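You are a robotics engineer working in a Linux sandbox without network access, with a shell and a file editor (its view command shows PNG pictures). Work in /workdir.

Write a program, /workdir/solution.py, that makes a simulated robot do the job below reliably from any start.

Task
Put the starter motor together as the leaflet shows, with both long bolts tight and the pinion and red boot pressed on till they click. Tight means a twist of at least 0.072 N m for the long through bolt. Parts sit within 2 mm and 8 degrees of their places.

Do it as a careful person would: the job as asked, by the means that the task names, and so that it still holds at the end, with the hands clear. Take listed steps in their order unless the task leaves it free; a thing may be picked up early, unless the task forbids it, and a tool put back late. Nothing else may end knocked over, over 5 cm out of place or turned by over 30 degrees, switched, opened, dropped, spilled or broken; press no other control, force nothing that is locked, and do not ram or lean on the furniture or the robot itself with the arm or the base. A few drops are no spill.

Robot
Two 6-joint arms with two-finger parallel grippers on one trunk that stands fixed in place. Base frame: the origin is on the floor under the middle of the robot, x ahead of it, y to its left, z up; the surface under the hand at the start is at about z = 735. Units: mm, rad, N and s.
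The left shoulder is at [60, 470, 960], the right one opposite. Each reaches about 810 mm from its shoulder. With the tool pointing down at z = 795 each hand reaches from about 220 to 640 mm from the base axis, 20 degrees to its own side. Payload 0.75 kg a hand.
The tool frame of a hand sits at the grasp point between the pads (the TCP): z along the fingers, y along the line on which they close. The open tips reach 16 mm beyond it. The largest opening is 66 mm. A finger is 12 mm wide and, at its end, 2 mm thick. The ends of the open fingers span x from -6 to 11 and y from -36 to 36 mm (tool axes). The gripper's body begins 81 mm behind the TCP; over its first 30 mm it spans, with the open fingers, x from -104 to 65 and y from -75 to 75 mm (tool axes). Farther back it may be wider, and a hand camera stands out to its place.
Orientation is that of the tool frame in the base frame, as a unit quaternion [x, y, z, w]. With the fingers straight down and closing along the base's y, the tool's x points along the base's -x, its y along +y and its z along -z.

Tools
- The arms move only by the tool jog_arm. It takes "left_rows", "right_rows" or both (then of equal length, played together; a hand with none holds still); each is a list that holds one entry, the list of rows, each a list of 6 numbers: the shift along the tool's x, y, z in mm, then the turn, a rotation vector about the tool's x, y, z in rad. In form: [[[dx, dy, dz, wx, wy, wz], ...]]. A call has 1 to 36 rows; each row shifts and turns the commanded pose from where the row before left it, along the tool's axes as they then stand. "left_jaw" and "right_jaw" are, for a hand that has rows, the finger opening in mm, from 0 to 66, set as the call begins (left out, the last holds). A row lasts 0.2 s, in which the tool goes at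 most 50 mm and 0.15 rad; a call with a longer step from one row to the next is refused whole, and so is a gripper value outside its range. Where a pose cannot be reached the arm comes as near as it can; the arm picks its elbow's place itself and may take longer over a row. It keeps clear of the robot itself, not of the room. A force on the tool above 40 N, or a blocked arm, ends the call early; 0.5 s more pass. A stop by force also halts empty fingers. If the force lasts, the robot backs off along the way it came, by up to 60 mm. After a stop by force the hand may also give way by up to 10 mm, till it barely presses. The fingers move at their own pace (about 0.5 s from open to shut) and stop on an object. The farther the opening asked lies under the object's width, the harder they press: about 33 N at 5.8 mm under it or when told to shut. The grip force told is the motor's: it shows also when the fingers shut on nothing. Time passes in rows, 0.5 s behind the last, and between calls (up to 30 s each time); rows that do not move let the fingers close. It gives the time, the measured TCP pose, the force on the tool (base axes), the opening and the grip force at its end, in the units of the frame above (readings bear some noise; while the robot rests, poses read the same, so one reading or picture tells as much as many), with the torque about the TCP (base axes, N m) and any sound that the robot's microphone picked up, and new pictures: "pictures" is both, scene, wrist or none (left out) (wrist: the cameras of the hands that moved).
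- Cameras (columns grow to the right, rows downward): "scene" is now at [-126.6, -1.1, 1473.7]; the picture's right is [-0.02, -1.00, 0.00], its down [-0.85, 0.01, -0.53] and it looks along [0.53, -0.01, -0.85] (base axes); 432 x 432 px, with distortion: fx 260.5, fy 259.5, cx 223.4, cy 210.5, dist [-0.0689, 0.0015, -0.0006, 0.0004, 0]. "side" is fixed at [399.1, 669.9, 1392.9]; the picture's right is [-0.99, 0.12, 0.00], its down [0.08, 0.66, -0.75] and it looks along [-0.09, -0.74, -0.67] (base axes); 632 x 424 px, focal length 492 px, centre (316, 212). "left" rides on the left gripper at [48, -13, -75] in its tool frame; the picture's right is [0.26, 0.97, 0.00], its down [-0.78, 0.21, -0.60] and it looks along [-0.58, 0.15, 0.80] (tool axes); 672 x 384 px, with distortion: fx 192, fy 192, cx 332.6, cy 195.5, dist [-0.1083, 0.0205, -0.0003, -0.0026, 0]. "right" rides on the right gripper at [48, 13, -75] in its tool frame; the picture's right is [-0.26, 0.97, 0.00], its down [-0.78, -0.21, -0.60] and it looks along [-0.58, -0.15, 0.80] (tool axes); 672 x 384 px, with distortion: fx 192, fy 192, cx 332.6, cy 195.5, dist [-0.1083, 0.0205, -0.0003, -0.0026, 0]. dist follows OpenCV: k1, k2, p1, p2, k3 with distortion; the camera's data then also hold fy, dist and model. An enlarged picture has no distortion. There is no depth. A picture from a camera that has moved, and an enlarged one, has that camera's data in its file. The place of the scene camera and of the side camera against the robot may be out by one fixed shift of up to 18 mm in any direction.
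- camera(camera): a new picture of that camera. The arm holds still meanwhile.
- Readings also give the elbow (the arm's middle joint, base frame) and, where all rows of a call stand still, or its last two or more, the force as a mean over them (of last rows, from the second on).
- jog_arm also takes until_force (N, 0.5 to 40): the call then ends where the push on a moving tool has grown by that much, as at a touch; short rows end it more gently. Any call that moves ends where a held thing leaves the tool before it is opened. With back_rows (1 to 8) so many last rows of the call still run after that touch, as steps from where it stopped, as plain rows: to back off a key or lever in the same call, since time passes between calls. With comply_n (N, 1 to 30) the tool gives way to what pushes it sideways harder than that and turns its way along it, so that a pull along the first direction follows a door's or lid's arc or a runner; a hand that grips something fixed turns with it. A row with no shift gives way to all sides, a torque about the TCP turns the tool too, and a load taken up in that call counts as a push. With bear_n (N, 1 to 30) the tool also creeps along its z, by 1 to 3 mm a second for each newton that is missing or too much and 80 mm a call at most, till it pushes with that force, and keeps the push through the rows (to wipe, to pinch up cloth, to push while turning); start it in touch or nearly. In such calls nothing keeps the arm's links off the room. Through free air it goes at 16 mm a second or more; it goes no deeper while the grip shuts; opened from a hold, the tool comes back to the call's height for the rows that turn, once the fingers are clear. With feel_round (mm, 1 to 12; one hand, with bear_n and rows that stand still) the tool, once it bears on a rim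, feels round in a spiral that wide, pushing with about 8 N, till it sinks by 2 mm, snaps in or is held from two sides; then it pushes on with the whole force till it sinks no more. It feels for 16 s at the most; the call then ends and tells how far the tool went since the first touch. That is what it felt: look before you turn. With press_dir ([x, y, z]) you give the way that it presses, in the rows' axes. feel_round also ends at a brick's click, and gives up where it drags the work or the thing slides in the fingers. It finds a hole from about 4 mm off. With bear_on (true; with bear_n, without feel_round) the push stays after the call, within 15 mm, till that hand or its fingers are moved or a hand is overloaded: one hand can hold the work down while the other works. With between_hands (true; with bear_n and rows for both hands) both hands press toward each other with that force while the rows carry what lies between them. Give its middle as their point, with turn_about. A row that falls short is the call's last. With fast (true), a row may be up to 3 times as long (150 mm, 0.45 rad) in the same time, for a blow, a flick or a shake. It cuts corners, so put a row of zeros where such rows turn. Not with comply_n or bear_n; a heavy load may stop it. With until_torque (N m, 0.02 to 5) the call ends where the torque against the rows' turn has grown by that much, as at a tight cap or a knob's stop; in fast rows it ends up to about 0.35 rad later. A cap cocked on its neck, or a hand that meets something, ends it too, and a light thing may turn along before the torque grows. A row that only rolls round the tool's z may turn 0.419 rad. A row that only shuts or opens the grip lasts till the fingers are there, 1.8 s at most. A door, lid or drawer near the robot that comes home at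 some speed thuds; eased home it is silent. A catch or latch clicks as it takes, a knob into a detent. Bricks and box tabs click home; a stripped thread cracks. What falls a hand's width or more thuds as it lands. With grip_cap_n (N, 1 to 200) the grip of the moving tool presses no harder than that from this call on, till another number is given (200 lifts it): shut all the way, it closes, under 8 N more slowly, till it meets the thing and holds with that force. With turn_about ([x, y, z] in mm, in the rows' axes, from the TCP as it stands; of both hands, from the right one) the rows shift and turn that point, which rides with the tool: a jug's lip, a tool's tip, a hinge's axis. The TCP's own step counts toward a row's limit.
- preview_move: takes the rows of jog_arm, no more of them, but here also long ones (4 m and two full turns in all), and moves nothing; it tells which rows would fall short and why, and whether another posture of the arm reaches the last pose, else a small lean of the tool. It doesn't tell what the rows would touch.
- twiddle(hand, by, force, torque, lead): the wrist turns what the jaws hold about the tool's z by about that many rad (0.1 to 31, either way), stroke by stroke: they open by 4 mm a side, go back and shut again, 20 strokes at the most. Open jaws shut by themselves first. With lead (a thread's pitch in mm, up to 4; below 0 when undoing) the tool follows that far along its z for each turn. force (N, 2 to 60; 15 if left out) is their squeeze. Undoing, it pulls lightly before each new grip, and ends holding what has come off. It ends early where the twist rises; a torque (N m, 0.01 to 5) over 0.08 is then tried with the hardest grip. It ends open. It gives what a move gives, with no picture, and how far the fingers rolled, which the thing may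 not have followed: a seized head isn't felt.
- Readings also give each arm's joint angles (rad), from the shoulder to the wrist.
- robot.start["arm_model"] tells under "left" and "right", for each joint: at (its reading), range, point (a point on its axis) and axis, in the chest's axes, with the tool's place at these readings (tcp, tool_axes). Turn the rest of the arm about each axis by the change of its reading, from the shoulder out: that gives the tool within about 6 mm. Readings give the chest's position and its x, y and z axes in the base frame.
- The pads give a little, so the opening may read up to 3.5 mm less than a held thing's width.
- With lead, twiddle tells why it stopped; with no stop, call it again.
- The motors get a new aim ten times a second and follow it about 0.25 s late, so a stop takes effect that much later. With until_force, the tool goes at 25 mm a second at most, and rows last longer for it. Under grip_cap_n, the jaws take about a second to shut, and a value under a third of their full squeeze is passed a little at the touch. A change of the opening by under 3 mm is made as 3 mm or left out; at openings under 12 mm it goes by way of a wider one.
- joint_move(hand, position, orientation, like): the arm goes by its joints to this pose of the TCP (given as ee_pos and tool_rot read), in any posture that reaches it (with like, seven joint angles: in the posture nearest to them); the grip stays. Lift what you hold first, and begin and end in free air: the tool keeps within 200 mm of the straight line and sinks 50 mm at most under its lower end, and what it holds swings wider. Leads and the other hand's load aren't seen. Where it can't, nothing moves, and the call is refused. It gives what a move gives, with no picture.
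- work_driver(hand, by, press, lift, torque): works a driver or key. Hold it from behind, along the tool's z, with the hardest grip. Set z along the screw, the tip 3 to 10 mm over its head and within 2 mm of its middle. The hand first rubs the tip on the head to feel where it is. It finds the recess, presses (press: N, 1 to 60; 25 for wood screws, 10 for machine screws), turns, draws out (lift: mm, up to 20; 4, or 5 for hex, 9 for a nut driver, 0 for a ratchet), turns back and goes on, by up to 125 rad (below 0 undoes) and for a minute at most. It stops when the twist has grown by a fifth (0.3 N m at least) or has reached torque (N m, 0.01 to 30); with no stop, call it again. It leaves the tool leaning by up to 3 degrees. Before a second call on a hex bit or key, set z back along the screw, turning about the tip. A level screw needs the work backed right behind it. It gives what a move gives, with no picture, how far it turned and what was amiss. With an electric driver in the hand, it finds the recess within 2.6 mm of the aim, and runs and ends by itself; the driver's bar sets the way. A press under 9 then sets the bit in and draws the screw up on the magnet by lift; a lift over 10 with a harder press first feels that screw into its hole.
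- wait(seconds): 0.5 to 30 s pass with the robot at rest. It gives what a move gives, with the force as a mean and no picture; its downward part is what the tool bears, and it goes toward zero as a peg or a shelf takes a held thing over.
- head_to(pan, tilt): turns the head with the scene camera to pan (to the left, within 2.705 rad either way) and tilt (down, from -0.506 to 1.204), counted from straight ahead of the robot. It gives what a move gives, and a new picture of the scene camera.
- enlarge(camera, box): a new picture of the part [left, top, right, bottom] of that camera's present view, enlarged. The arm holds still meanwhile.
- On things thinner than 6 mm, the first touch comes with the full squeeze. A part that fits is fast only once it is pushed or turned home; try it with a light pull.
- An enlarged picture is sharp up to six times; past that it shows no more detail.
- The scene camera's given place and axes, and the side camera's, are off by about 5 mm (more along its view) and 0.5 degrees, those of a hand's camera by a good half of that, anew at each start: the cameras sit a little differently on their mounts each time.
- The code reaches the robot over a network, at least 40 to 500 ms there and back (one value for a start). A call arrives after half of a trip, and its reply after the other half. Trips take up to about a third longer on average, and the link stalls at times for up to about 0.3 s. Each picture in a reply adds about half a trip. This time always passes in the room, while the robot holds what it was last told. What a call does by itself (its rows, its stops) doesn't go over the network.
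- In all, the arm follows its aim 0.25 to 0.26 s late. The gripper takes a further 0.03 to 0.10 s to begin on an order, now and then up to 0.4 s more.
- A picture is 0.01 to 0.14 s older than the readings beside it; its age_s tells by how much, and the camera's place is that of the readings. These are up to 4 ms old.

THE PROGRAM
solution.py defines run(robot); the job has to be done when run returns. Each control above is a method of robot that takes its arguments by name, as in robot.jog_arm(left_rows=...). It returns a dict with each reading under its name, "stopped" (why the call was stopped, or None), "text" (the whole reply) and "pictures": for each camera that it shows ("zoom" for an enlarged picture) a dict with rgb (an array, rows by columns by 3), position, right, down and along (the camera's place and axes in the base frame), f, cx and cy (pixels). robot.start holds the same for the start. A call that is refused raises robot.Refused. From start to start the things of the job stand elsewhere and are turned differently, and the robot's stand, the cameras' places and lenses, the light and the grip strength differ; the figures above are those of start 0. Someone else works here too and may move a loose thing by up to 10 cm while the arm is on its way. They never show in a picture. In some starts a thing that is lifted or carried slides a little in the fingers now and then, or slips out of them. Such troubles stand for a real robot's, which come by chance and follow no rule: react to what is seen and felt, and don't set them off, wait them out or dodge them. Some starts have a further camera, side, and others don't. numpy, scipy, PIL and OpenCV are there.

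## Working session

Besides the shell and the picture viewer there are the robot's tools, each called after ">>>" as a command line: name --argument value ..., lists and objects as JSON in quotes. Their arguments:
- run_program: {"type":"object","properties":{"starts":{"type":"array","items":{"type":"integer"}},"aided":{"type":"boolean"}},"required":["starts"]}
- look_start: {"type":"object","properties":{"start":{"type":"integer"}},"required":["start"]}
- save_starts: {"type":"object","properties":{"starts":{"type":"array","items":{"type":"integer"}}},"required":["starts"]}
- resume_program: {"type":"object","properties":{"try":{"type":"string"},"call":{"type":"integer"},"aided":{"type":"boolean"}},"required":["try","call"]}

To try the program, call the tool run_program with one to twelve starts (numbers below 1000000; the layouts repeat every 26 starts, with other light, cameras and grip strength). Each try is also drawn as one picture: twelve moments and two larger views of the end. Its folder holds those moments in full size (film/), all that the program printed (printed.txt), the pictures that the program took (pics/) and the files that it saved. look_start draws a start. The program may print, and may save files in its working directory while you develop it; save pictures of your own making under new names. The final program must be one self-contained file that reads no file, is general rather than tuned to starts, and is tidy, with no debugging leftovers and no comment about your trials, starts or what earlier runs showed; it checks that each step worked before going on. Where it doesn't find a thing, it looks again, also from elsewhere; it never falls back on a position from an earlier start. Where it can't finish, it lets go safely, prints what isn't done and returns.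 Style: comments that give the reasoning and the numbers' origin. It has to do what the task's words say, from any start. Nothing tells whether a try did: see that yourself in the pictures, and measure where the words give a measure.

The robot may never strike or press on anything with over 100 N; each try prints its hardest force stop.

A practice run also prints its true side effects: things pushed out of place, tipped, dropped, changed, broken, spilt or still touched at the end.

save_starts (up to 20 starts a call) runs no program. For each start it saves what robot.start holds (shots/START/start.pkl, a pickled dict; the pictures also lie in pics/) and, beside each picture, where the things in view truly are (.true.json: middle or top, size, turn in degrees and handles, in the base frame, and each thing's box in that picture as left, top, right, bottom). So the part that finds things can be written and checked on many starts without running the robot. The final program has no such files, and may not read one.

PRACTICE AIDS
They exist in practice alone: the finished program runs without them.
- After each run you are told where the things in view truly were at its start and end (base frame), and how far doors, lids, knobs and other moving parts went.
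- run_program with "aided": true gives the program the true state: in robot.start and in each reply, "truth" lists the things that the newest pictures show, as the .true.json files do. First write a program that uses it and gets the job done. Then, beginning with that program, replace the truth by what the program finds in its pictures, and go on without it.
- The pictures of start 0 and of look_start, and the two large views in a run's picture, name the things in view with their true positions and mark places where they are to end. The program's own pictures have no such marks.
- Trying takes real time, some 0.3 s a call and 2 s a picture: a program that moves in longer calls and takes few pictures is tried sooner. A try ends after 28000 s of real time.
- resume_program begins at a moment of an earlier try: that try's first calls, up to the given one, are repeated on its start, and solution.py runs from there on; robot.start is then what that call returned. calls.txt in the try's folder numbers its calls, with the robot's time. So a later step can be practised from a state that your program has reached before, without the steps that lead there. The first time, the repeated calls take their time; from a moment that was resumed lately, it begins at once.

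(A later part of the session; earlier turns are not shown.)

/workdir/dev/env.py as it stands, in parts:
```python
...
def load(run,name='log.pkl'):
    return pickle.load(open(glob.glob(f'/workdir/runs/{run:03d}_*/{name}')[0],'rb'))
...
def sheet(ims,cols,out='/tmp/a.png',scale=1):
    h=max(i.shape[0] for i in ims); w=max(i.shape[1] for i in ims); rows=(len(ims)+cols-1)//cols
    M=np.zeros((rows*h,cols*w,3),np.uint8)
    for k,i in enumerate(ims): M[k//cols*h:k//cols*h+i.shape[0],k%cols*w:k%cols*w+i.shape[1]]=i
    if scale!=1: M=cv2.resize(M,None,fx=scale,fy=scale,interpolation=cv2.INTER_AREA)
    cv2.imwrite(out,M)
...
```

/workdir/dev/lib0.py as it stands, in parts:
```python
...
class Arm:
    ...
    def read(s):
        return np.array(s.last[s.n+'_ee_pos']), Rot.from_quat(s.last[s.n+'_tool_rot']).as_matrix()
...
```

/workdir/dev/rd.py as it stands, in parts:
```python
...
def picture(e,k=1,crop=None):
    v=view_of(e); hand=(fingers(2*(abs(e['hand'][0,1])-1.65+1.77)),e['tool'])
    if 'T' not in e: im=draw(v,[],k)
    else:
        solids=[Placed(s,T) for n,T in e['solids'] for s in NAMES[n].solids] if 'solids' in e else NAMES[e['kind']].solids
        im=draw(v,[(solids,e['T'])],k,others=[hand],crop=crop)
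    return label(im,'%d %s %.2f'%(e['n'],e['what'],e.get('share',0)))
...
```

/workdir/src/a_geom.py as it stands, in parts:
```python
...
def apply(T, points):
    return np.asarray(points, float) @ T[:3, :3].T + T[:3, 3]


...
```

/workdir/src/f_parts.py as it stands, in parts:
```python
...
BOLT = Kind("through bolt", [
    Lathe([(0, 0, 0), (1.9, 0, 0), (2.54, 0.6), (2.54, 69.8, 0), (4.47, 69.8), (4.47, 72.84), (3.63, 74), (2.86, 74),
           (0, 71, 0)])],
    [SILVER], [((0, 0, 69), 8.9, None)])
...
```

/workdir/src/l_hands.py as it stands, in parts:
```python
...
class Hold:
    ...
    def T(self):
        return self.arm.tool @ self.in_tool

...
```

```bash
cd /workdir && cat src/e_arm.py src/i_find.py
```

```text
# ---------------------------------------------------------------------------
# One arm: its kinematics, their errors, and moves that allow for joint friction
# ---------------------------------------------------------------------------

MOVING_JOINTS = [0, 1, 3, 4, 5, 6]  # the model's third joint is rigid
WAIST, SHOULDER, ROLL = 0, 1, 5
UPPER_ARM, LOWER_ARM, HAND_LENGTH = 306.0, 300.0, 200.0  # from the arm model
STRETCH = 597.0  # shoulder to wrist: the elbow is then still bent by 20 degrees
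LEAST_RISE = 10 * DEG  # of the upper arm: the shoulder's range ends at 8.7 degrees
# How far the true arm may differ from the read one: offset, sag and play of the six joints (rad;
# the makers speak of 2 to 6 degrees), a shift of the whole arm (mm), and the hand's seat (mm, rad).
ERROR_SPREAD = np.r_[0.02, 0.015, 0.015, 0.04, 0.03, 0.06, [0.01] * 6, [0.004] * 6, [15] * 3, [1] * 3, [0.005] * 3]
STIFFNESS = np.array([143, 220, 340, 62, 148, 8]) * 1e3  # of the joints, N mm per rad; from pressing on the bench


class Trouble(Exception):
    """A step did not go as it should."""


class Lost(Trouble):
    """The motor is not where it was last seen."""


class Missing(Trouble):
    """A part is nowhere on the bench."""


class Stopped(Trouble):
    """The robot ended a move early."""


class Arm:
    """Joint angles q are always as the motors read them. The true hand lies
    where `true_pose` puts it, once `errors` has been calibrated."""

    def __init__(self, robot, side):
        self.robot, self.side = robot, side
        model = robot.start["arm_model"][side]
        chest = pose(robot.start["chest position"], np.array(robot.start["chest axes"]).T)
        self.rest = np.array(model["at"])[MOVING_JOINTS]
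        self.limits = np.array(model["range"])[MOVING_JOINTS]
        self.points = apply(chest, np.array(model["point"])[MOVING_JOINTS])
        self.axes = unit(np.array(model["axis"])[MOVING_JOINTS] @ chest[:3, :3].T)
        self.home = chest @ pose(model["tcp"], Rotation.from_matrix(np.array(model["tool_axes"]).T).as_matrix())
        self.errors = np.zeros(len(ERROR_SPREAD))
        self.drift = np.zeros(6)  # what `dead_band` has learned of this arm
        self.hold, self.clicked = None, False
        self.take(robot.start)
        self.aim, self.aim_known = self.read, False
        self.lens = robot.start["pictures"][side]
        self.mount = self.told_mount = inv(self.read) @ camera_pose(self.lens)

    # -- kinematics

    def forward(self, q, jacobian=False):
        R, t, axes, points = np.eye(3), np.zeros(3), [], []
        for axis, point, turn in zip(self.axes, self.points, q - self.rest):
            axes.append(R @ axis)
            points.append(R @ point + t)
            step = rot(axis * turn)
            t, R = t + R @ (point - step @ point), R @ step
        T = pose(t, R) @ self.home
        if not jacobian:
            return T
        axes, arms = np.array(axes).T, (T[:3, 3] - np.array(points)).T
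        return T, np.vstack([axes[[1, 2, 0]] * arms[[2, 0, 1]] - axes[[2, 0, 1]] * arms[[1, 2, 0]], axes])

    def inverse(self, T, q):
        """The angles near q at which the model gives T; None if it is out of reach."""
        scale = np.array([1, 1, 1, HAND_LENGTH, HAND_LENGTH, HAND_LENGTH])
        q = np.array(q, float)
        for _ in range(40):
            now, J = self.forward(q, True)
            miss, J = gap(now, T) * scale, J * scale[:, None]
            if np.abs(miss).max() < 0.01:
                return q
            step = np.linalg.solve(J.T @ J + np.eye(6), J.T @ miss)
            q += step * min(1, 0.3 / np.abs(step).max())
        return None

    def offsets(self, q, errors):
        """True minus read joint angles: a fixed part, and sag and play under the hand's weight."""
        T, J = self.forward(q, True)
        x, y = -0.5 * HAND_LENGTH * T[:2, 2]
        lever = J[2] + J[3] * y - J[4] * x
        return errors[:6] + errors[6:12] * lever / 400 + errors[12:18] * np.tanh(lever / 15)

    def true_pose(self, q, errors=None):
        e = self.errors if errors is None else errors
        return pose(e[18:21]) @ self.forward(q + self.offsets(q, e)) @ pose(e[21:24], rot(e[24:27]))

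    def solve(self, T, near=None):
        """The read angles that bring the true hand to T: next to `near`, or else with the elbow up."""
        e = self.errors
        T = pose(-e[18:21]) @ T @ inv(pose(e[21:24], rot(e[24:27])))
        if near is None:
            was, new = (wrist_of(P) - self.points[SHOULDER] for P in (self.home, T))
            swing = wrap(math.atan2(new[1], new[0]) - math.atan2(was[1], was[0]))
            near = np.array([self.rest[WAIST] + swing * self.axes[WAIST, 2], 0.6, 1.4, 0, 1.0, 0])
            near[ROLL] = heading(inv(self.forward(near)) @ T) * (self.axes[ROLL] @ self.home[:3, 2])
        true = self.inverse(T, near + self.offsets(near, e))
        q = None if true is None else true - self.offsets(true - self.offsets(near, e), e)
        if q is None or (q < self.limits[:, 0]).any() or (q > self.limits[:, 1]).any():
            raise Trouble(f"the {self.side} arm cannot reach")
        return q

    @property
    def shoulder(self):
        return self.points[SHOULDER] + self.errors[18:21]

    def strain(self, T):
        """For an array of tool poses: about 0 if easy, more near the arm's limits, inf beyond them."""
        fingers_way, reach = T[..., :3, 2], wrist_of(T) - self.shoulder
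        d = np.linalg.norm(reach, axis=-1)
        rise, slope = (np.arcsin(reach[..., 2] / d) + way * np.arccos(np.clip((d * d + a * a - b * b) / (2 * d * a), -1, 1))
                       for way, a, b in ((1, UPPER_ARM, LOWER_ARM), (-1, LOWER_ARM, UPPER_ARM)))
        forearm = unit(reach * [1, 1, 0]) * np.cos(slope)[..., None] + Z * np.sin(slope)[..., None]
        hinge = unit(np.cross(forearm, fingers_way))
        pitch, roll, twist = (np.arccos(np.clip((a * b).sum(-1), -1, 1)) for a, b in (
            (forearm, fingers_way), (hinge, T[..., :3, 1]), (hinge, unit(np.cross(Z, reach)))))
        # The straighter the elbow, the less exactly the hand comes to rest.
        cost = (np.maximum(d - 520, 0) / 25) ** 2 + (np.maximum(np.abs(pitch - 1.1) - 0.5, 0) / 0.15) ** 2
        # The wrist locks up when straight, and the hand meets the forearm when bent far.
        able = (d < STRETCH) & (d > 260) & (rise > LEAST_RISE) & (pitch > 0.3) & (pitch < 1.8) & (roll < 2.75) & (twist < 1.5)
        return np.where(able, cost + (roll / 2) ** 4 + twist ** 2, np.inf)

    def within_reach(self, T):
        """T, drawn toward the shoulder as far as it has to be."""
        reach = wrist_of(T) - self.shoulder
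        excess = np.linalg.norm(reach[:2]) - math.sqrt(max(STRETCH ** 2 - reach[2] ** 2, 0))
        return pose(-unit(reach * [1, 1, 0]) * max(excess, 0)) @ T

    # -- readings and pictures

    def take(self, reply):
        def get(name):
            return np.array(reply[f"{self.side}_{name}"], float)

        self.reply, self.seen_from_camera = reply, None
        self.clicked |= any(sound in str(reply.get("heard")) for sound in ("snap", "click"))
        self.read = pose(get("ee_pos"), Rotation.from_quat(get("tool_rot")).as_matrix())
        # Angles and orientation are good to 0.7 mrad, the position to 0.05 mm: weigh them so.
        angles = get("joint angles")[MOVING_JOINTS]
        T, J = self.forward(angles, True)
        weight = np.repeat([7e-4 / 0.05, 1], 3) ** 2
        self.q = angles + np.linalg.solve(J.T * weight @ J + np.eye(6), J.T * weight @ gap(T, self.read))
        self.force, self.width, self.squeeze = get("contact_force"), float(get("grip_width")), float(get("grip_force"))
        return reply

    @property
    def tool(self):
        return self.true_pose(self.q)

    @property
    def rolled(self):
        """How far the wrist is rolled about the tool's z."""
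        return self.q[ROLL] * np.sign(self.axes[ROLL] @ self.home[:3, 2])

    def view_of(self, picture):
        """A picture comes without readings, and the arm creeps on while it waits. The camera's
        given place is out by a fixed shift, but from one picture to the next it shows that creep."""
        if self.seen_from_camera is None:
            self.seen_from_camera = inv(camera_pose(picture)) @ self.forward(self.q)
        q = self.inverse(camera_pose(picture) @ self.seen_from_camera, self.q)
        self.q = self.q if q is None else q
        view = View(picture, self.tool @ self.mount)
        view.q, view.tool, view.near = self.q, self.tool, [(fingers(self.width), self.tool)]
        return view

    def look(self, points):
        """A picture, enlarged to just hold these points."""
        frame = zoom_frame(View(self.lens, self.tool @ self.mount), points)
        return self.view_of(self.robot.enlarge(camera=self.side, box=frame)["pictures"]["zoom"])

    # -- moves

    def play(self, commands, jaw=None, **options):
        """Command these joint angles, one row each."""
        if jaw is not None:
            options[f"{self.side}_jaw"] = float(np.clip(jaw, 0, 66))
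        rows = []
        for q in commands:
            start = self.aim
            whole = gap(start, self.forward(q))
            parts = max(1, math.ceil(np.linalg.norm(whole[:3]) / 49), math.ceil(np.linalg.norm(whole[3:]) / 0.148))
            for k in range(parts):
                step = inv(self.aim) @ nudge(start, whole * (k + 1) / parts)
                # The robot reads rows to 0.1 mm and 0.1 mrad; its aim is the sum of what it read.
                shift, turn = step[:3, 3].round(1), rotvec(step[:3, :3]).round(4)
                self.aim = self.aim @ pose(shift, rot(turn))
                rows.append([*shift.tolist(), *turn.tolist()])
        self.send(rows, **options)

    def send(self, rows, **options):
        for first in range(0, len(rows), 36):
            try:
                self.take(self.robot.jog_arm(**{f"{self.side}_rows": [rows[first:first + 36]]}, **options))
            except self.robot.Refused as refusal:
                self.lose_aim()
                raise Trouble(f"a move was refused: {refusal}")
            if self.reply["stopped"] or "out of reach" in self.reply["text"]:
                self.lose_aim()
                raise Stopped(f"the {self.side} arm stopped: {self.reply['stopped'] or 'out of reach'}")

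    def lose_aim(self):
        """The robot has set the aim itself, to about where the hand is."""
        self.aim, self.aim_known = self.read, False

    def find_aim(self):
        """Only joint_move sets the aim outright: send it to where the hand already is."""
        if not self.aim_known:
            aim = self.forward(self.q + self.dead_band(self.q)[0])
            place, turn = aim[:3, 3].round(1), Rotation.from_matrix(aim[:3, :3]).as_quat().round(4)
            try:
                self.take(self.robot.joint_move(hand=self.side, position=place.tolist(), orientation=turn.tolist()))
            except self.robot.Refused:
                return
            self.aim, self.aim_known = pose(place, Rotation.from_quat(turn).as_matrix()), True

    def dead_band(self, q):
        """A joint stays put while its command lies within `friction` of its angle plus `sag`.
        The figures (mrad) come from moving each joint to and fro at several reaches."""
        T, J = self.forward(q, True)
        reach = np.linalg.norm((T[:3, 3] - 150 * T[:3, 2] - self.points[SHOULDER])[:2])
        sag = np.array([0, 2.9 - 0.059 * reach, -4.7, 0, -1.3, 0]) + [0, 0, 0, 0.03, 0.035, 0] * J[2]
        friction = np.array([2.3, 7 + 0.0272 * reach, 6, 2.1, 4, 2.4])
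        return sag / 1000 + self.drift, friction / 1000

    def follow(self, angles, free=True, **options):
        """Take the joints through these angles, each command leading its joint by the
        friction. The last row takes the lead off again, or the joints would creep on."""
        self.find_aim()
        start, last, way, commands = self.q, self.q, np.zeros(6), []
        for q in angles:
            moves = np.abs(q - last) > 6e-4
            way, last = np.where(moves, np.sign(q - last), way), np.where(moves, q, last)
            sag, friction = self.dead_band(q)
            commands.append(q + sag + way * friction)
        self.play(commands + commands[-1:] * 2 + [angles[-1] + sag], **options)
        if free:
            slid = (np.abs(self.q - start) > 0.012) & (np.arange(6) != ROLL)
            self.drift = np.clip(self.drift + 0.15 * slid * np.clip(angles[-1] - self.q, -0.005, 0.005), -0.01, 0.01)
            # Friction explains no wider miss: the robot's aim has then crept away from the sum of the rows.
            miss = gap(self.read, self.forward(angles[-1]))
            if np.linalg.norm(miss[:3]) > 4 or np.linalg.norm(miss[3:]) > DEG:
                self.aim_known = False
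            if np.linalg.norm(miss[:3]) > 8 and np.linalg.norm(self.force) > 12:
                raise Stopped(f"the {self.side} hand has met something")

    def line(self, T, start=None, pace=12.0):
        """Joint angles along the straight way to T."""
        q = self.q if start is None else start
        begin = self.true_pose(q)
        whole, angles = gap(begin, T), []
        for share in eased(max(np.linalg.norm(whole[:3]) / pace, np.linalg.norm(whole[3:]) / 0.08)):
            q = self.solve(nudge(begin, whole * share), q)
            angles.append(q)
        return angles

    def sweep(self, start, end):
        """Joint angles along the even turn of all joints from start to end."""
        way = np.linalg.norm(self.forward(end)[:3, 3] - self.forward(start)[:3, 3])
        return [start + (end - start) * share for share in eased(max(way / 32, np.abs(end - start).max() / 0.1))]

    def go(self, T, pace=12.0, **options):
        self.follow(self.line(T, pace=pace), **options)

    def exert(self, force, q, rows):
        """Push with this force and leave the hand at q: each joint's command is set off by what the push bends it."""
        self.find_aim()
        self.play([q + self.dead_band(q)[0] + force @ self.forward(q, True)[1][:3] / STIFFNESS] * rows)

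    def bear(self, push, rows=3):
        """Press straight down from where the hand is; friction takes up some 7 N of the push."""
        self.exert(-push * Z, self.q, rows)

    def roll(self, angle, pace=0.41, **options):
        """Turn the hand about its own axis, all else at rest."""
        count = max(math.ceil(abs(angle) / pace), 1)
        step = round(angle / count, 4)
        self.aim = self.aim @ spin(step * count)
        self.send([[0, 0, 0, 0, 0, step]] * count, **options)

    def set_jaw(self, opening, rows=3, **options):
        self.send([[0] * 6] * rows, **{f"{self.side}_jaw": opening}, **options)

    def settle(self, T, point, across, along, tries):
        """Bring a point of the hand to where it lies for the tool pose T. Each call lands
        about 0.45 mm off at random, so it may take a few; the demands ease off as they go."""
        steady = np.zeros(3)
        for count, ease in enumerate(np.linspace(1, 1.6, tries)):
            miss = apply(T, point) - apply(self.tool, point)
            turned = np.abs(gap(self.tool, T)[3:]).max()
            if math.hypot(*miss[:2]) < across * ease and abs(miss[2]) < along * ease and turned < DEG * ease:
                return
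            # What stays of the miss from call to call is made up for.
            steady = np.clip(steady + 0.25 * miss * (count > 0), -1.2, 1.2)
            self.go(pose(steady) @ T)


def wrist_of(T):
    return T[..., :3, 3] - HAND_LENGTH * T[..., :3, 2]


def eased(steps):
    """Shares of a way of so many full steps, starting and ending gently."""
    if steps < 0.6:
        return np.ones(1)
    n = math.ceil(steps) + 2
    speed = np.minimum(np.minimum(np.arange(n) + 1, n - np.arange(n) - 0.4), 2.5)
    return np.cumsum(speed) / speed.sum()


def zoom_frame(view, points):
    """The box in the camera's whole field that holds the points, in the field's own shape."""
    pixels = view.project(points)
    size = np.array([view.width, view.height])
    low, high = np.clip(pixels.min(0), 0, size), np.clip(pixels.max(0), 0, size)
    half = size * np.clip(((high - low) / size).max(), 1 / 6, 1) / 2
    middle = np.clip((low + high) / 2, half, size - half)
    return [int(round(v)) for v in (*(middle - half), *(middle + half))]


CUBE_DIRECTIONS = unit([d for d in itertools.product((-1, 0, 1), repeat=3) if any(d)])


def ball(centre, radius):
    """Points that stand for a ball, to frame a picture with."""
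    return np.asarray(centre) + radius * CUBE_DIRECTIONS


# ---------------------------------------------------------------------------
# Finding things: colour proposes places, the models' edges decide
# ---------------------------------------------------------------------------

# The stretch of bench that the arms can work on (x, y), and the pixels per mm of its map.
MAP_NEAR, MAP_FAR, MAP_SIDE, MAP_SCALE = 200.0, 720.0, 500.0, 1.5


def overview(robot, camera, whole):
    """Enlargements of all that a camera shows of the bench, joined into one view that looks
    straight down from the camera's place. whole: the camera's full view, with its true pose."""
    grid = np.stack(np.meshgrid(np.arange(MAP_NEAR + 30, MAP_FAR, 10), np.arange(-450, 451, 10), BOARD_Z), -1)
    grid = grid[whole.shows(grid, 2) & (np.linalg.norm(grid - whole.eye, axis=-1) < 2 * (whole.eye[2] - BOARD_Z))]
    pixels, field = whole.project(grid), np.array([whole.width, whole.height])
    size = np.ceil(field / np.clip(MAP_SCALE / whole.scale(grid.mean(0)), 1, 6))
    low, high = pixels.min(0), np.maximum(pixels.max(0) - size, pixels.min(0))
    steps = [np.linspace(a, b, math.ceil((b - a) / (0.92 * s)) + 1) for a, b, s in zip(low, high, size)]
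    tiles = []
    for corner in itertools.product(*steps):
        corner = np.minimum(corner, field - size).round()
        if ((pixels > corner) & (pixels < corner + size)).all(1).any():
            frame = [int(v) for v in (*corner, *(corner + size))]
            tiles.append(View(robot.enlarge(camera=camera, box=frame)["pictures"]["zoom"], whole.T))
    return join(tiles)


def join(tiles):
    eye = tiles[0].eye
    size = round(2 * MAP_SIDE * MAP_SCALE), round((MAP_FAR - MAP_NEAR) * MAP_SCALE)
    view = View({"rgb": np.zeros((size[1], size[0], 3), np.uint8), "f": MAP_SCALE * (eye[2] - BOARD_Z),
                 "cx": (MAP_SIDE - eye[1]) * MAP_SCALE, "cy": (MAP_FAR - eye[0]) * MAP_SCALE}, pose(eye, np.c_[-Y, -X, -Z]))
    total, weights = np.zeros(view.rgb.shape, np.float32), np.zeros(view.rgb.shape[:2], np.float32)
    for tile in tiles:
        H = tile.matrix @ tile.T[:3, :3].T @ view.T[:3, :3] @ np.linalg.inv(view.matrix)
        # Each tile fades toward its border, so that its own exposure leaves no edge.
        fade = np.outer(*(np.minimum(np.arange(n), np.arange(n)[::-1]) for n in tile.rgb.shape[:2])).astype(np.float32)
        rgb, fade = (cv2.warpPerspective(image, H, size, flags=cv2.INTER_LINEAR | cv2.WARP_INVERSE_MAP)
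                     for image in (tile.rgb, fade))
        total, weights = total + rgb * fade[..., None], weights + fade
    view.rgb, view.covered = (total / (weights[..., None] + 1e-6)).astype(np.uint8), weights > 0
    return view


def tints(rgb):
    """Colours in the form that the paints are given in."""
    log = np.log(cv2.GaussianBlur(rgb.astype(np.float32), (0, 0), 0.8) + 8)
    return np.dstack([log[..., 0] - log[..., 1], log[..., 1] - log[..., 2], log.mean(2)])


class Survey:
    """A joined view, read in colour."""

    def __init__(self, view):
        self.view = view
        self.tints = tints(view.rgb)
        # The board is the one large thing of a warm, pale colour; it sets the white balance.
        warm = (np.abs(self.tints[..., 0] - 0.17) < 0.15) & (np.abs(self.tints[..., 1] - 0.28) < 0.17) & view.covered
        self.tints -= np.median(self.tints[largest_patch(warm, 12)], axis=0)
        self.wood = largest_patch(self.likeness([WOOD]) > 0.3, 12)
        white = self.likeness([PAPER]) > 0.2
        self.paper = white & largest_patch(grown(white, 3), 10) & ~grown(self.wood, 3)
        self.strange = (self.likeness([WOOD, BENCH]) < 0.02) & view.covered & ~self.paper
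        self.taken = ~view.covered

    def likeness(self, paints):
        return np.max([np.exp(-0.5 * (((self.tints - np.float32(p[:3])) / np.float32([p[3], p[3], p[4]])) ** 2).sum(2))
                       for p in paints], axis=0)

    def places(self, mask, z):
        """Where the lines of sight through these pixels reach the height z."""
        return self.view.at_height(np.argwhere(mask)[:, ::-1], z)

    def take(self, body, margin):
        self.taken |= grown(self.view.mask(body), margin * MAP_SCALE)

    def board(self, known=None):
        """The board's pose, from its outline and its fixtures."""
        T = known
        if T is None:
            corners = cv2.boxPoints(cv2.minAreaRect(self.places(self.wood, BOARD_Z)[:, :2].astype(np.float32)))
            # The robot's base may hide the near side: go by the far one.
            left, right = sorted(sorted(corners, key=lambda c: c[0])[2:], key=lambda c: -c[1])
            T = pose([*(left + right) / 2, BOARD_Z]) @ spin(math.atan2(*((right - left) * [1, -1]))) @ pose(-145 * X)
        solids = [BOARD] + FIXTURES
        T, _ = slide_to_edges(solids, T, self.view, 15)
        return fit_edges(solids, T, [self.view], [20, 20, 15, 0.004, 0.004, 0.05], [([PLATFORM], np.eye(4))], 12)

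    def leaflet(self):
        """The pose of the leaflet's foot: the straight line at which white begins most sharply."""
        points = self.places(self.paper, BENCH_Z)[::3]
        best = 0.25 * 420 * 4 * MAP_SCALE ** 2 / 3, None  # at least a quarter of its width has to show
        for yaw in np.arange(-40, 40, 0.5) * DEG if len(points) else ():
            depth, across, _ = (points @ rot(Z * yaw)).T
            step = np.convolve(np.bincount(depth.clip(0).astype(int)), [1] * 4 + [-1] * 4)[3:]
            if step.max() > best[0]:
                foot = across[np.abs(depth - step.argmax()) < 12]
                best = step.max(), spin(yaw) @ pose([step.argmax(), np.percentile(foot, [2, 98]).mean(), BENCH_Z])
        return best[1]

    def peaks(self, kind, room):
        """The pixels round which there is the most of this kind's first colour, on nothing too bulky to be it."""
        bulky = opened(self.strange & ~self.taken, (1.2 * kind.radius + 4) * MAP_SCALE)
        likeness = self.likeness(kind.paints[:1]) * ~self.taken * ~grown(bulky, 3)
        likeness = cv2.resize(likeness, None, fx=1 / 3, fy=1 / 3, interpolation=cv2.INTER_AREA)
        sigma = 0.75 * kind.radius * MAP_SCALE / 3
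        blobs = cv2.GaussianBlur(likeness, (0, 0), sigma) - cv2.GaussianBlur(likeness, (0, 0), 2 * sigma)
        found = np.argwhere((blobs == cv2.dilate(blobs, np.ones((7, 7)))) & (blobs > 0.01))
        pixels = found[np.argsort(-blobs[tuple(found.T)]), ::-1] * 3 + 1
        return [pixel for pixel in pixels if room.admits(self.view.at_height(pixel, BOARD_Z + 0.6 * kind.height))][:8]

    def candidates(self, kind, room):
        """(score, pose) wherever this kind may lie, the best first."""
        view, fixtures, spread = self.view, [(FIXTURES, room.board)], [8, 8, 0.5, 0.1, 0.1, 0.2]
        likeness, found = self.likeness(kind.paints) * ~self.taken, []

        def rate(T, share, favour):
            inside = view.mask((kind.solids, T), fixtures)
            if (inside & ~self.taken).sum() > 0.3 * inside.sum() and room.admits(apply(T, kind.outline)):
                rim = grown(inside, 6) & ~grown(inside, 3)
                plain = 1 - 0.7 * (self.strange & ~self.taken)[rim].mean()
                found.append((favour * (share - CHANCE) * plain * math.sqrt(likeness[inside].mean()), T))

        # One view can't tell a thing on its rest from one lying flat behind it: the rest goes first.
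        for foot in RESTS.get(kind, ()):
            guesses = [room.board @ pose(foot) @ R for R in standing_poses(kind)]
            rate(*match(kind.solids, guesses, view, 4, spread, fixtures, 1, 4)[:2], 1.3)
        for pixel in self.peaks(kind, room):
            fit = match(kind.solids, room.lies(kind, view, pixel), view, 3 + 0.6 * kind.size, spread, fixtures, 3, 5.5)
            rate(room.lay(kind, pose(axes=fit.T[:3, :3]), view, view.project(apply(fit.T, kind.middle))), fit.share, 1)
        return sorted(found, key=lambda f: -f[0])

    def clutter(self):
        """Points that stand for whatever else lies about. One view gives no height, so each
        thing is taken to be as high as it is wide, anywhere along the line of sight."""
        strange = self.strange & ~self.taken
        depth = cv2.distanceTransform(strange.astype(np.uint8), cv2.DIST_L2, 3) / MAP_SCALE
        height = 1.7 * cv2.dilate(np.minimum(depth, 25), np.ones((31, 31))) * grown(depth > 4, 4 * MAP_SCALE)
        sparse = np.zeros_like(strange)
        sparse[::8, ::8] = True
        return np.vstack([self.places(sparse & (height > h), BOARD_Z + h) for h in range(0, 45, 6)])


def recognise(kind, T, view, room, others, doubt):
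    """How a part lies, from a close view of it: each way that it can rest is tried on a
    reduced picture, and the best few on the sharp one."""
    middle = apply(T, kind.middle)
    coarse = view.reduced(min(1, 20 / (kind.radius * view.scale(middle))))
    if room.on_rest(kind, T):
        guesses, spread = [T @ R for R in standing_poses(kind)], [8, 8, 2, 0.02, 0.02, 0.3]
    else:
        guesses, spread = [T] + room.lies(kind, view, view.project(middle)), [8, 8, 6, 0.1, 0.1, 0.3]
    slid = sorted((slide_to_edges(kind.solids, G, coarse, doubt, others) for G in guesses), key=lambda s: -s[1])
    fits = sorted((fit_edges(kind.solids, G, [coarse], spread, others, 4) for G in shortlist([G for G, _ in slid], 10)),
                  key=lambda f: -f.evidence)
    free = [fit_edges(kind.solids, G, [view], spread, others, 5.5) for G in shortlist([f.T for f in fits], 5)]
    # One view tells a tilt poorly: a part that fits about as well lying level does lie level.
    level = [fit_edges(kind.solids, levelled(kind, G), [view], [3, 3, 3, 0.006, 0.006, 0.1], others, 8)
             for G in shortlist([f.T for f in sorted(free, key=proof, reverse=True)], 1)]
    best, level = max(free, key=proof), max(level, key=proof)
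    return level if proof(level) > 0.87 * proof(best) else best


def stands_out(view, body, others):
    """Whether what lies inside a body's outline differs in colour from what lies round it. Grain
    and shadows can pass for a plain part's edges, but they change the hue by less than 7 %."""
    view = view.reduced(0.5)
    inside, colours = view.mask(body, [*others, *view.near]), tints(view.rgb)
    rim = grown(inside, 10) & ~grown(view.mask(body), 3)
    if not inside.any() or not rim.any():
        return False
    return np.median(np.abs((colours[inside] - np.median(colours[rim], axis=0)) * [1, 1, 0.15]).max(1)) > 0.07


def shortlist(poses, count):
    """The first few of these poses, and of the rest the first that stands, lies or is upside down."""
    ways = [round(T[2, 2]) for T in poses]
    return [T for i, T in enumerate(poses) if i < count or ways[i] not in ways[:i]]


def proof(fit):
    """Evidence among poses of the right part: the wrong way up, it still shares its outline with the right way."""
    return (fit.share - 1.5 * CHANCE) * fit.length


def levelled(kind, T):
    """T, turned about the part's middle so that its axis is upright or level, whichever is nearer."""
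    axes = T[:3, :3]
    if abs(axes[2, 2]) > 0.7 or kind.fold == 2:
        highest = axes[:, np.abs(axes[2]).argmax()]
        turn = align(highest, Z * np.sign(highest[2]))
    else:
        turn = align(axes[:, 2], unit(axes[:, 2] * [1, 1, 0]))
    return pose(apply(T, kind.middle), turn @ axes) @ pose(-kind.middle)


def grown(mask, pixels):
    return cv2.distanceTransform((~mask).astype(np.uint8), cv2.DIST_L2, 5) <= pixels


def opened(mask, pixels):
    """The mask without all that is thinner than twice this."""
    return grown(~grown(~mask, pixels), pixels)


def largest_patch(mask, pixels):
    count, labels, stats, _ = cv2.connectedComponentsWithStats(opened(mask, pixels).astype(np.uint8))
    return labels == 1 + stats[1:, cv2.CC_STAT_AREA].argmax() if count > 1 else np.zeros_like(mask)
```

```bash
cd /workdir && cat > dev/k1.py <<'EOF'
exec(open('/workdir/dev/rd.py').read().split("if __name__")[0])
ims=[]
for s,ns in ((220,(897,915,917,936)),(225,(743,745,751,753)),(222,(674,739)),(229,(625,681))):
    d=pickle.load(open('/workdir/runs/073_start%d/log.pkl'%s,'rb'))
    for e in d['log']:
        if e['tag']=='note' and e['n'] in ns and 'pic' in e:
            ims.append(picture(e)); T=e['T']; print(s,e['n'],e['what'],round(e['share'],2),'mid',apply(T,BOLT.middle).round(1),'axis',T[:3,2].round(2),'eye',e['cam'][:3,3].round(0))
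sheet(ims,3,scale=.8)
EOF
rm -f /tmp/a.png; python3 dev/k1.py; cat src/c_view.py
```

```text
220 897 locate 0.71 mid [593.3 -66.9 767.3] axis [ 0.05  1.   -0.  ] eye [ 516. -130.  868.]
220 915 locate 0.55 mid [592.8 -75.8 767.3] axis [-0.04 -1.   -0.01] eye [ 517. -127.  867.]
220 917 pregrasp 0.1 mid [598.9 -78.2 770.3] axis [-0.04 -1.   -0.01] eye [ 579. -138.  876.]
220 936 pregrasp 0.26 mid [593.7 -66.9 769.8] axis [ 0.07 -0.98 -0.18] eye [ 568. -205.  802.]
225 743 locate 0.47 mid [ 591.2 -213.3  771.8] axis [ 0.22 -0.94 -0.28] eye [ 525. -209.  860.]
225 745 pregrasp 0.11 mid [ 599.9 -217.1  773.2] axis [ 0.15 -0.95 -0.28] eye [ 579. -228.  895.]
225 751 locate 0.51 mid [ 599.6 -214.1  768.9] axis [0. 1. 0.] eye [ 531. -264.  903.]
225 753 pregrasp 0.56 mid [ 603.6 -215.6  766. ] axis [0. 1. 0.] eye [ 560. -229.  868.]
222 674 locate 0.57 mid [578.7 116.4 765.6] axis [-0.13  0.99 -0.  ] eye [500. 127. 840.]
222 739 locate 0.52 mid [ 309.3 -183.4  714.6] axis [-0.  1. -0.] eye [ 253. -230.  897.]
229 625 locate 0.44 mid [ 491.6 -269.9  752. ] axis [-0.01  1.   -0.  ] eye [ 457. -327.  882.]
229 681 locate 0.56 mid [ 291.3 -306.1  740.2] axis [-0.09  0.95  0.31] eye [ 239. -329.  887.]


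# ---------------------------------------------------------------------------
# Pictures, and fitting a model's edges to them
# ---------------------------------------------------------------------------

def camera_pose(picture):
    axes = np.c_[picture["right"], picture["down"], picture["along"]]
    return pose(picture["position"], Rotation.from_matrix(axes).as_matrix())


class View:
    """A picture and the pose T of the camera that took it."""

    def __init__(self, picture, T=None):
        self.rgb = picture["rgb"]
        self.height, self.width = self.rgb.shape[:2]
        self.f = np.array([picture["f"], picture.get("fy", picture["f"])], float)
        self.centre = np.array([picture["cx"], picture["cy"]], float)
        self.dist = picture.get("dist")
        self.T = camera_pose(picture) if T is None else T
        self.near = []  # the bodies that ride with the camera and hide things from it
        self._slopes = {}

    @property
    def eye(self):
        return self.T[:3, 3]

    @property
    def matrix(self):
        return np.array([[self.f[0], 0, self.centre[0]], [0, self.f[1], self.centre[1]], [0, 0, 1]])

    def reduced(self, factor):
        """The same view with fewer pixels."""
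        rgb = cv2.resize(self.rgb, None, fx=factor, fy=factor, interpolation=cv2.INTER_AREA)
        (f, fy), (cx, cy) = self.f * factor, (self.centre + 0.5) * factor - 0.5
        view = View({"rgb": rgb, "f": f, "fy": fy, "cx": cx, "cy": cy, "dist": self.dist}, self.T)
        view.near = self.near
        return view

    def project(self, points):
        local = (np.asarray(points, float) - self.eye) @ self.T[:3, :3]
        xy = local[..., :2] / np.maximum(local[..., 2:], 1e-3)
        if self.dist is not None:
            k1, k2, p1, p2, k3 = self.dist
            x, y = xy[..., 0], xy[..., 1]
            r2 = np.minimum(x * x + y * y, 6.0)
            g = 1 + r2 * (k1 + r2 * (k2 + r2 * k3))
            xy = np.stack([x * g + 2 * p1 * x * y + p2 * (r2 + 2 * x * x),
                           y * g + p1 * (r2 + 2 * y * y) + 2 * p2 * x * y], -1)
        return xy * self.f + self.centre

    def rays(self, pixels):
        xy = (np.asarray(pixels, float).reshape(-1, 2) - self.centre) / self.f
        if self.dist is not None:
            xy = cv2.undistortPoints(xy[:, None], np.eye(3), np.asarray(self.dist, float))[:, 0]
        return unit(np.c_[xy, np.ones(len(xy))] @ self.T[:3, :3].T)

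    def at_height(self, pixels, z):
        rays = self.rays(pixels)
        return self.eye + rays * (z - self.eye[2]) / rays[:, 2:]

    def mask(self, body, others=()):
        """The pixels that show this body."""
        solids, T = body
        corners = self.project(apply(T, np.vstack([solid.bounds for solid in solids])))
        low, high = (np.clip(c, 0, [self.width, self.height]).astype(int) for c in (corners.min(0), corners.max(0) + 1))
        patch = np.stack(np.meshgrid(*map(np.arange, low, high)), -1).reshape(-1, 2)
        mask = np.zeros((self.height, self.width), bool)
        for pixels in np.array_split(patch, len(patch) // 40000 + 1):
            rays = self.rays(pixels)
            seen = pixels[depth_along([body], self.eye, rays) < depth_along(others, self.eye, rays)]
            mask[seen[:, 1], seen[:, 0]] = True
        return mask

    def shows(self, points, margin=0):
        u, v = np.moveaxis(self.project(points), -1, 0)
        ahead = (np.asarray(points, float) - self.eye) @ self.T[:3, 2] > 5
        return ahead & (u >= margin) & (v >= margin) & (u < self.width - 1 - margin) & (v < self.height - 1 - margin)

    def scale(self, point):
        """Pixels per mm at a point."""
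        return self.f[0] / max((point - self.eye) @ self.T[:3, 2], 5.0)

    def slopes(self, blur):
        """The colour gradient as a tensor (xx, xy, yy). It is taken against the level midway between
        an edge's two sides, so that neither its size nor its place depends on the light. Colour
        counts double, since shading and wood grain change brightness more than hue."""
        if blur not in self._slopes:
            image, window = cv2.GaussianBlur(self.rgb.astype(np.float32), (0, 0), blur), np.ones((int(8 * blur) + 1,) * 2)
            level = cv2.blur((cv2.dilate(image, window) + cv2.erode(image, window)) / 2 + 25, (3, 3))
            gx, gy = (cv2.Scharr(image, cv2.CV_32F, *d) * (blur / 32) / level for d in ((1, 0), (0, 1)))
            gx, gy = (2 * g - g.mean(2, keepdims=True) for g in (gx, gy))
            self._slopes[blur] = np.dstack([(gx * gx).mean(2), (gx * gy).mean(2), (gy * gy).mean(2)])
        return self._slopes[blur]

    def strength(self, pixels, normals, blur):
        """How much the picture changes across edges with these normals, less
        what it changes along them. pixels: (edges, trials, 2)."""
        pixels = pixels.astype(np.float32)
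        t = cv2.remap(self.slopes(blur), pixels[..., 0], pixels[..., 1], cv2.INTER_LINEAR)
        nx, ny = normals[:, :1].astype(np.float32), normals[:, 1:].astype(np.float32)
        across = t[..., 0] * nx * nx + 2 * t[..., 1] * nx * ny + t[..., 2] * ny * ny
        along = t[..., 0] + t[..., 2] - across
        return np.sqrt(np.maximum(across - 4 * along, 0))


# A step of some 7 % in brightness gives this strength; grain stays well under it.
EDGE_LEVEL = 0.025
# A model laid on the wrong thing finds about this share of its edges.
CHANCE = 0.2


def edge_pixels(view, T, points, tangents):
    world = apply(T, points)
    pixels = view.project(world)
    run = unit(view.project(world + 0.05 * tangents @ T[:3, :3].T) - pixels)
    return pixels, np.c_[-run[:, 1], run[:, 0]]


def saturate(strength):
    return strength ** 2 / (strength ** 2 + EDGE_LEVEL ** 2)


def nearest_edges(view, pixels, normals, reach, blur):
    """For each edge point: the offset along its normal to the likeliest edge
    in the picture within about `reach` pixels, and a weight for it."""
    offsets = np.arange(-math.ceil(2.5 * reach + 1), math.ceil(2.5 * reach + 1) + 0.1, 0.5)
    s = view.strength(pixels[:, None] + offsets[None, :, None] * normals[:, None], normals, blur)
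    left, mid, right = s[:, :-2], s[:, 1:-1], s[:, 2:]
    peak = (mid > left) & (mid >= right)
    where = offsets[1:-1] + 0.25 * (left - right) / np.minimum(left - 2 * mid + right, -1e-9) * peak
    weight = peak * saturate(mid) * np.exp(-0.5 * (where / reach) ** 2)
    total = weight.sum(1) + 1e-9
    return (weight * where).sum(1) / total, total / (total + 0.3)


def best_shift(view, pixels, normals, radius, step, blur):
    """The shift of the whole outline that lays it best on edges, and its score."""
    ticks = np.arange(-math.ceil(radius / step), math.ceil(radius / step) + 1) * step
    shifts = np.stack(np.meshgrid(ticks, ticks), -1).reshape(-1, 2)
    shifts = shifts[np.linalg.norm(shifts, axis=1) <= radius + step / 2][:32000]
    score = saturate(view.strength(pixels[:, None] + shifts[None], normals, blur)).mean(0)
    return shifts[score.argmax()], score.max()


def pixel_jacobian(view, world, normals, pivot):
    """How far each edge point moves along its normal for each part of a step."""
    base = view.project(world)
    gradient = np.stack([((view.project(world + 0.01 * d) - base) * normals).sum(1) for d in (X, Y, Z)], 1) / 0.01
    return np.hstack([gradient, np.cross(world - pivot, gradient)])


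class Fit(NamedTuple):
    T: np.ndarray
    share: float  # of the model's visible edges, found in the picture
    length: float  # of those edges, in pixels
    covariance: np.ndarray

    @property
    def evidence(self):
        """Edges found count for the pose, edges missed against it."""
        return (self.share - CHANCE) * self.length


def fit_edges(solids, T, views, spread, others=(), start=4.0, anchor=None):
    """Refine the pose T of a body on the edges in the views. spread: how far
    (3 mm, 3 rad, along the world's axes) the pose may lie from the anchor; start: how many pixels."""
    anchor = T if anchor is None else anchor
    prior = np.diag(1 / np.square(spread)) if np.ndim(spread) == 1 else np.linalg.inv(spread)
    reaches = [r for r in (12.0, 8.0, 5.5, 4.0, 2.8, 2.0, 1.4, 1.0) if r <= start] + [0.8]
    for stage, reach in enumerate(reaches):
        if stage % 3 == 0:
            edges = [visible_edges(solids, T, v, 3 / v.scale(T[:3, 3]), others) for v in views]
        for _ in range(2):
            H, g, found = prior.copy(), prior @ gap(T, anchor), np.zeros(0)
            for view, (points, tangents) in zip(views, edges):
                if len(points) < 8:
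                    continue
                pixels, normals = edge_pixels(view, T, points, tangents)
                offset, weight = nearest_edges(view, pixels, normals, reach, 1.0 if reach < 3 else 2.0)
                J = pixel_jacobian(view, apply(T, points), normals, T[:3, 3])
                # Neighbouring points err together, so each counts as if 1.5 px unsure.
                w = weight / max(1.5, reach) ** 2
                H += J.T @ (J * w[:, None])
                g += J.T @ (w * offset)
                found = np.r_[found, weight]
            T = nudge(T, np.linalg.solve(H, g))
    return Fit(T, found.sum() / max(len(found), 1), 3 * len(found), np.linalg.inv(H))


def slide_to_edges(solids, T, view, radius, others=()):
    """Move T across the line of sight, by up to radius mm, to where its edges fit best."""
    scale = view.scale(T[:3, 3])
    points, tangents = visible_edges(solids, T, view, 5 / scale, others)
    if len(points) < 8:
        return T, -np.inf
    every = max(1, len(points) // 250)
    pixels, normals = edge_pixels(view, T, points[::every], tangents[::every])
    step = max(1.5, radius * scale / 30)
    shift, score = best_shift(view, pixels, normals, radius * scale, step, 2.0 if step < 3 else 3.0)
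    centre = apply(T, points.mean(0))
    old, new = view.rays([view.project(centre), view.project(centre) + shift])
    return nudge(T, np.r_[(new - old) * np.linalg.norm(centre - view.eye), 0, 0, 0]), (score - 1.5 * CHANCE) * len(points)


def match(solids, guesses, view, doubt, spread, others, keep=2, start=8):
    """The best fit that comes of these guesses, each up to `doubt` mm off across the view."""
    slid = sorted((slide_to_edges(solids, T, view, doubt, others) for T in guesses), key=lambda s: -s[1])
    best = max((fit_edges(solids, T, [view], spread, others, start) for T, _ in slid[:keep]), key=lambda fit: fit.evidence)
    return fit_edges(solids, best.T, [view], spread, others, 2)
```

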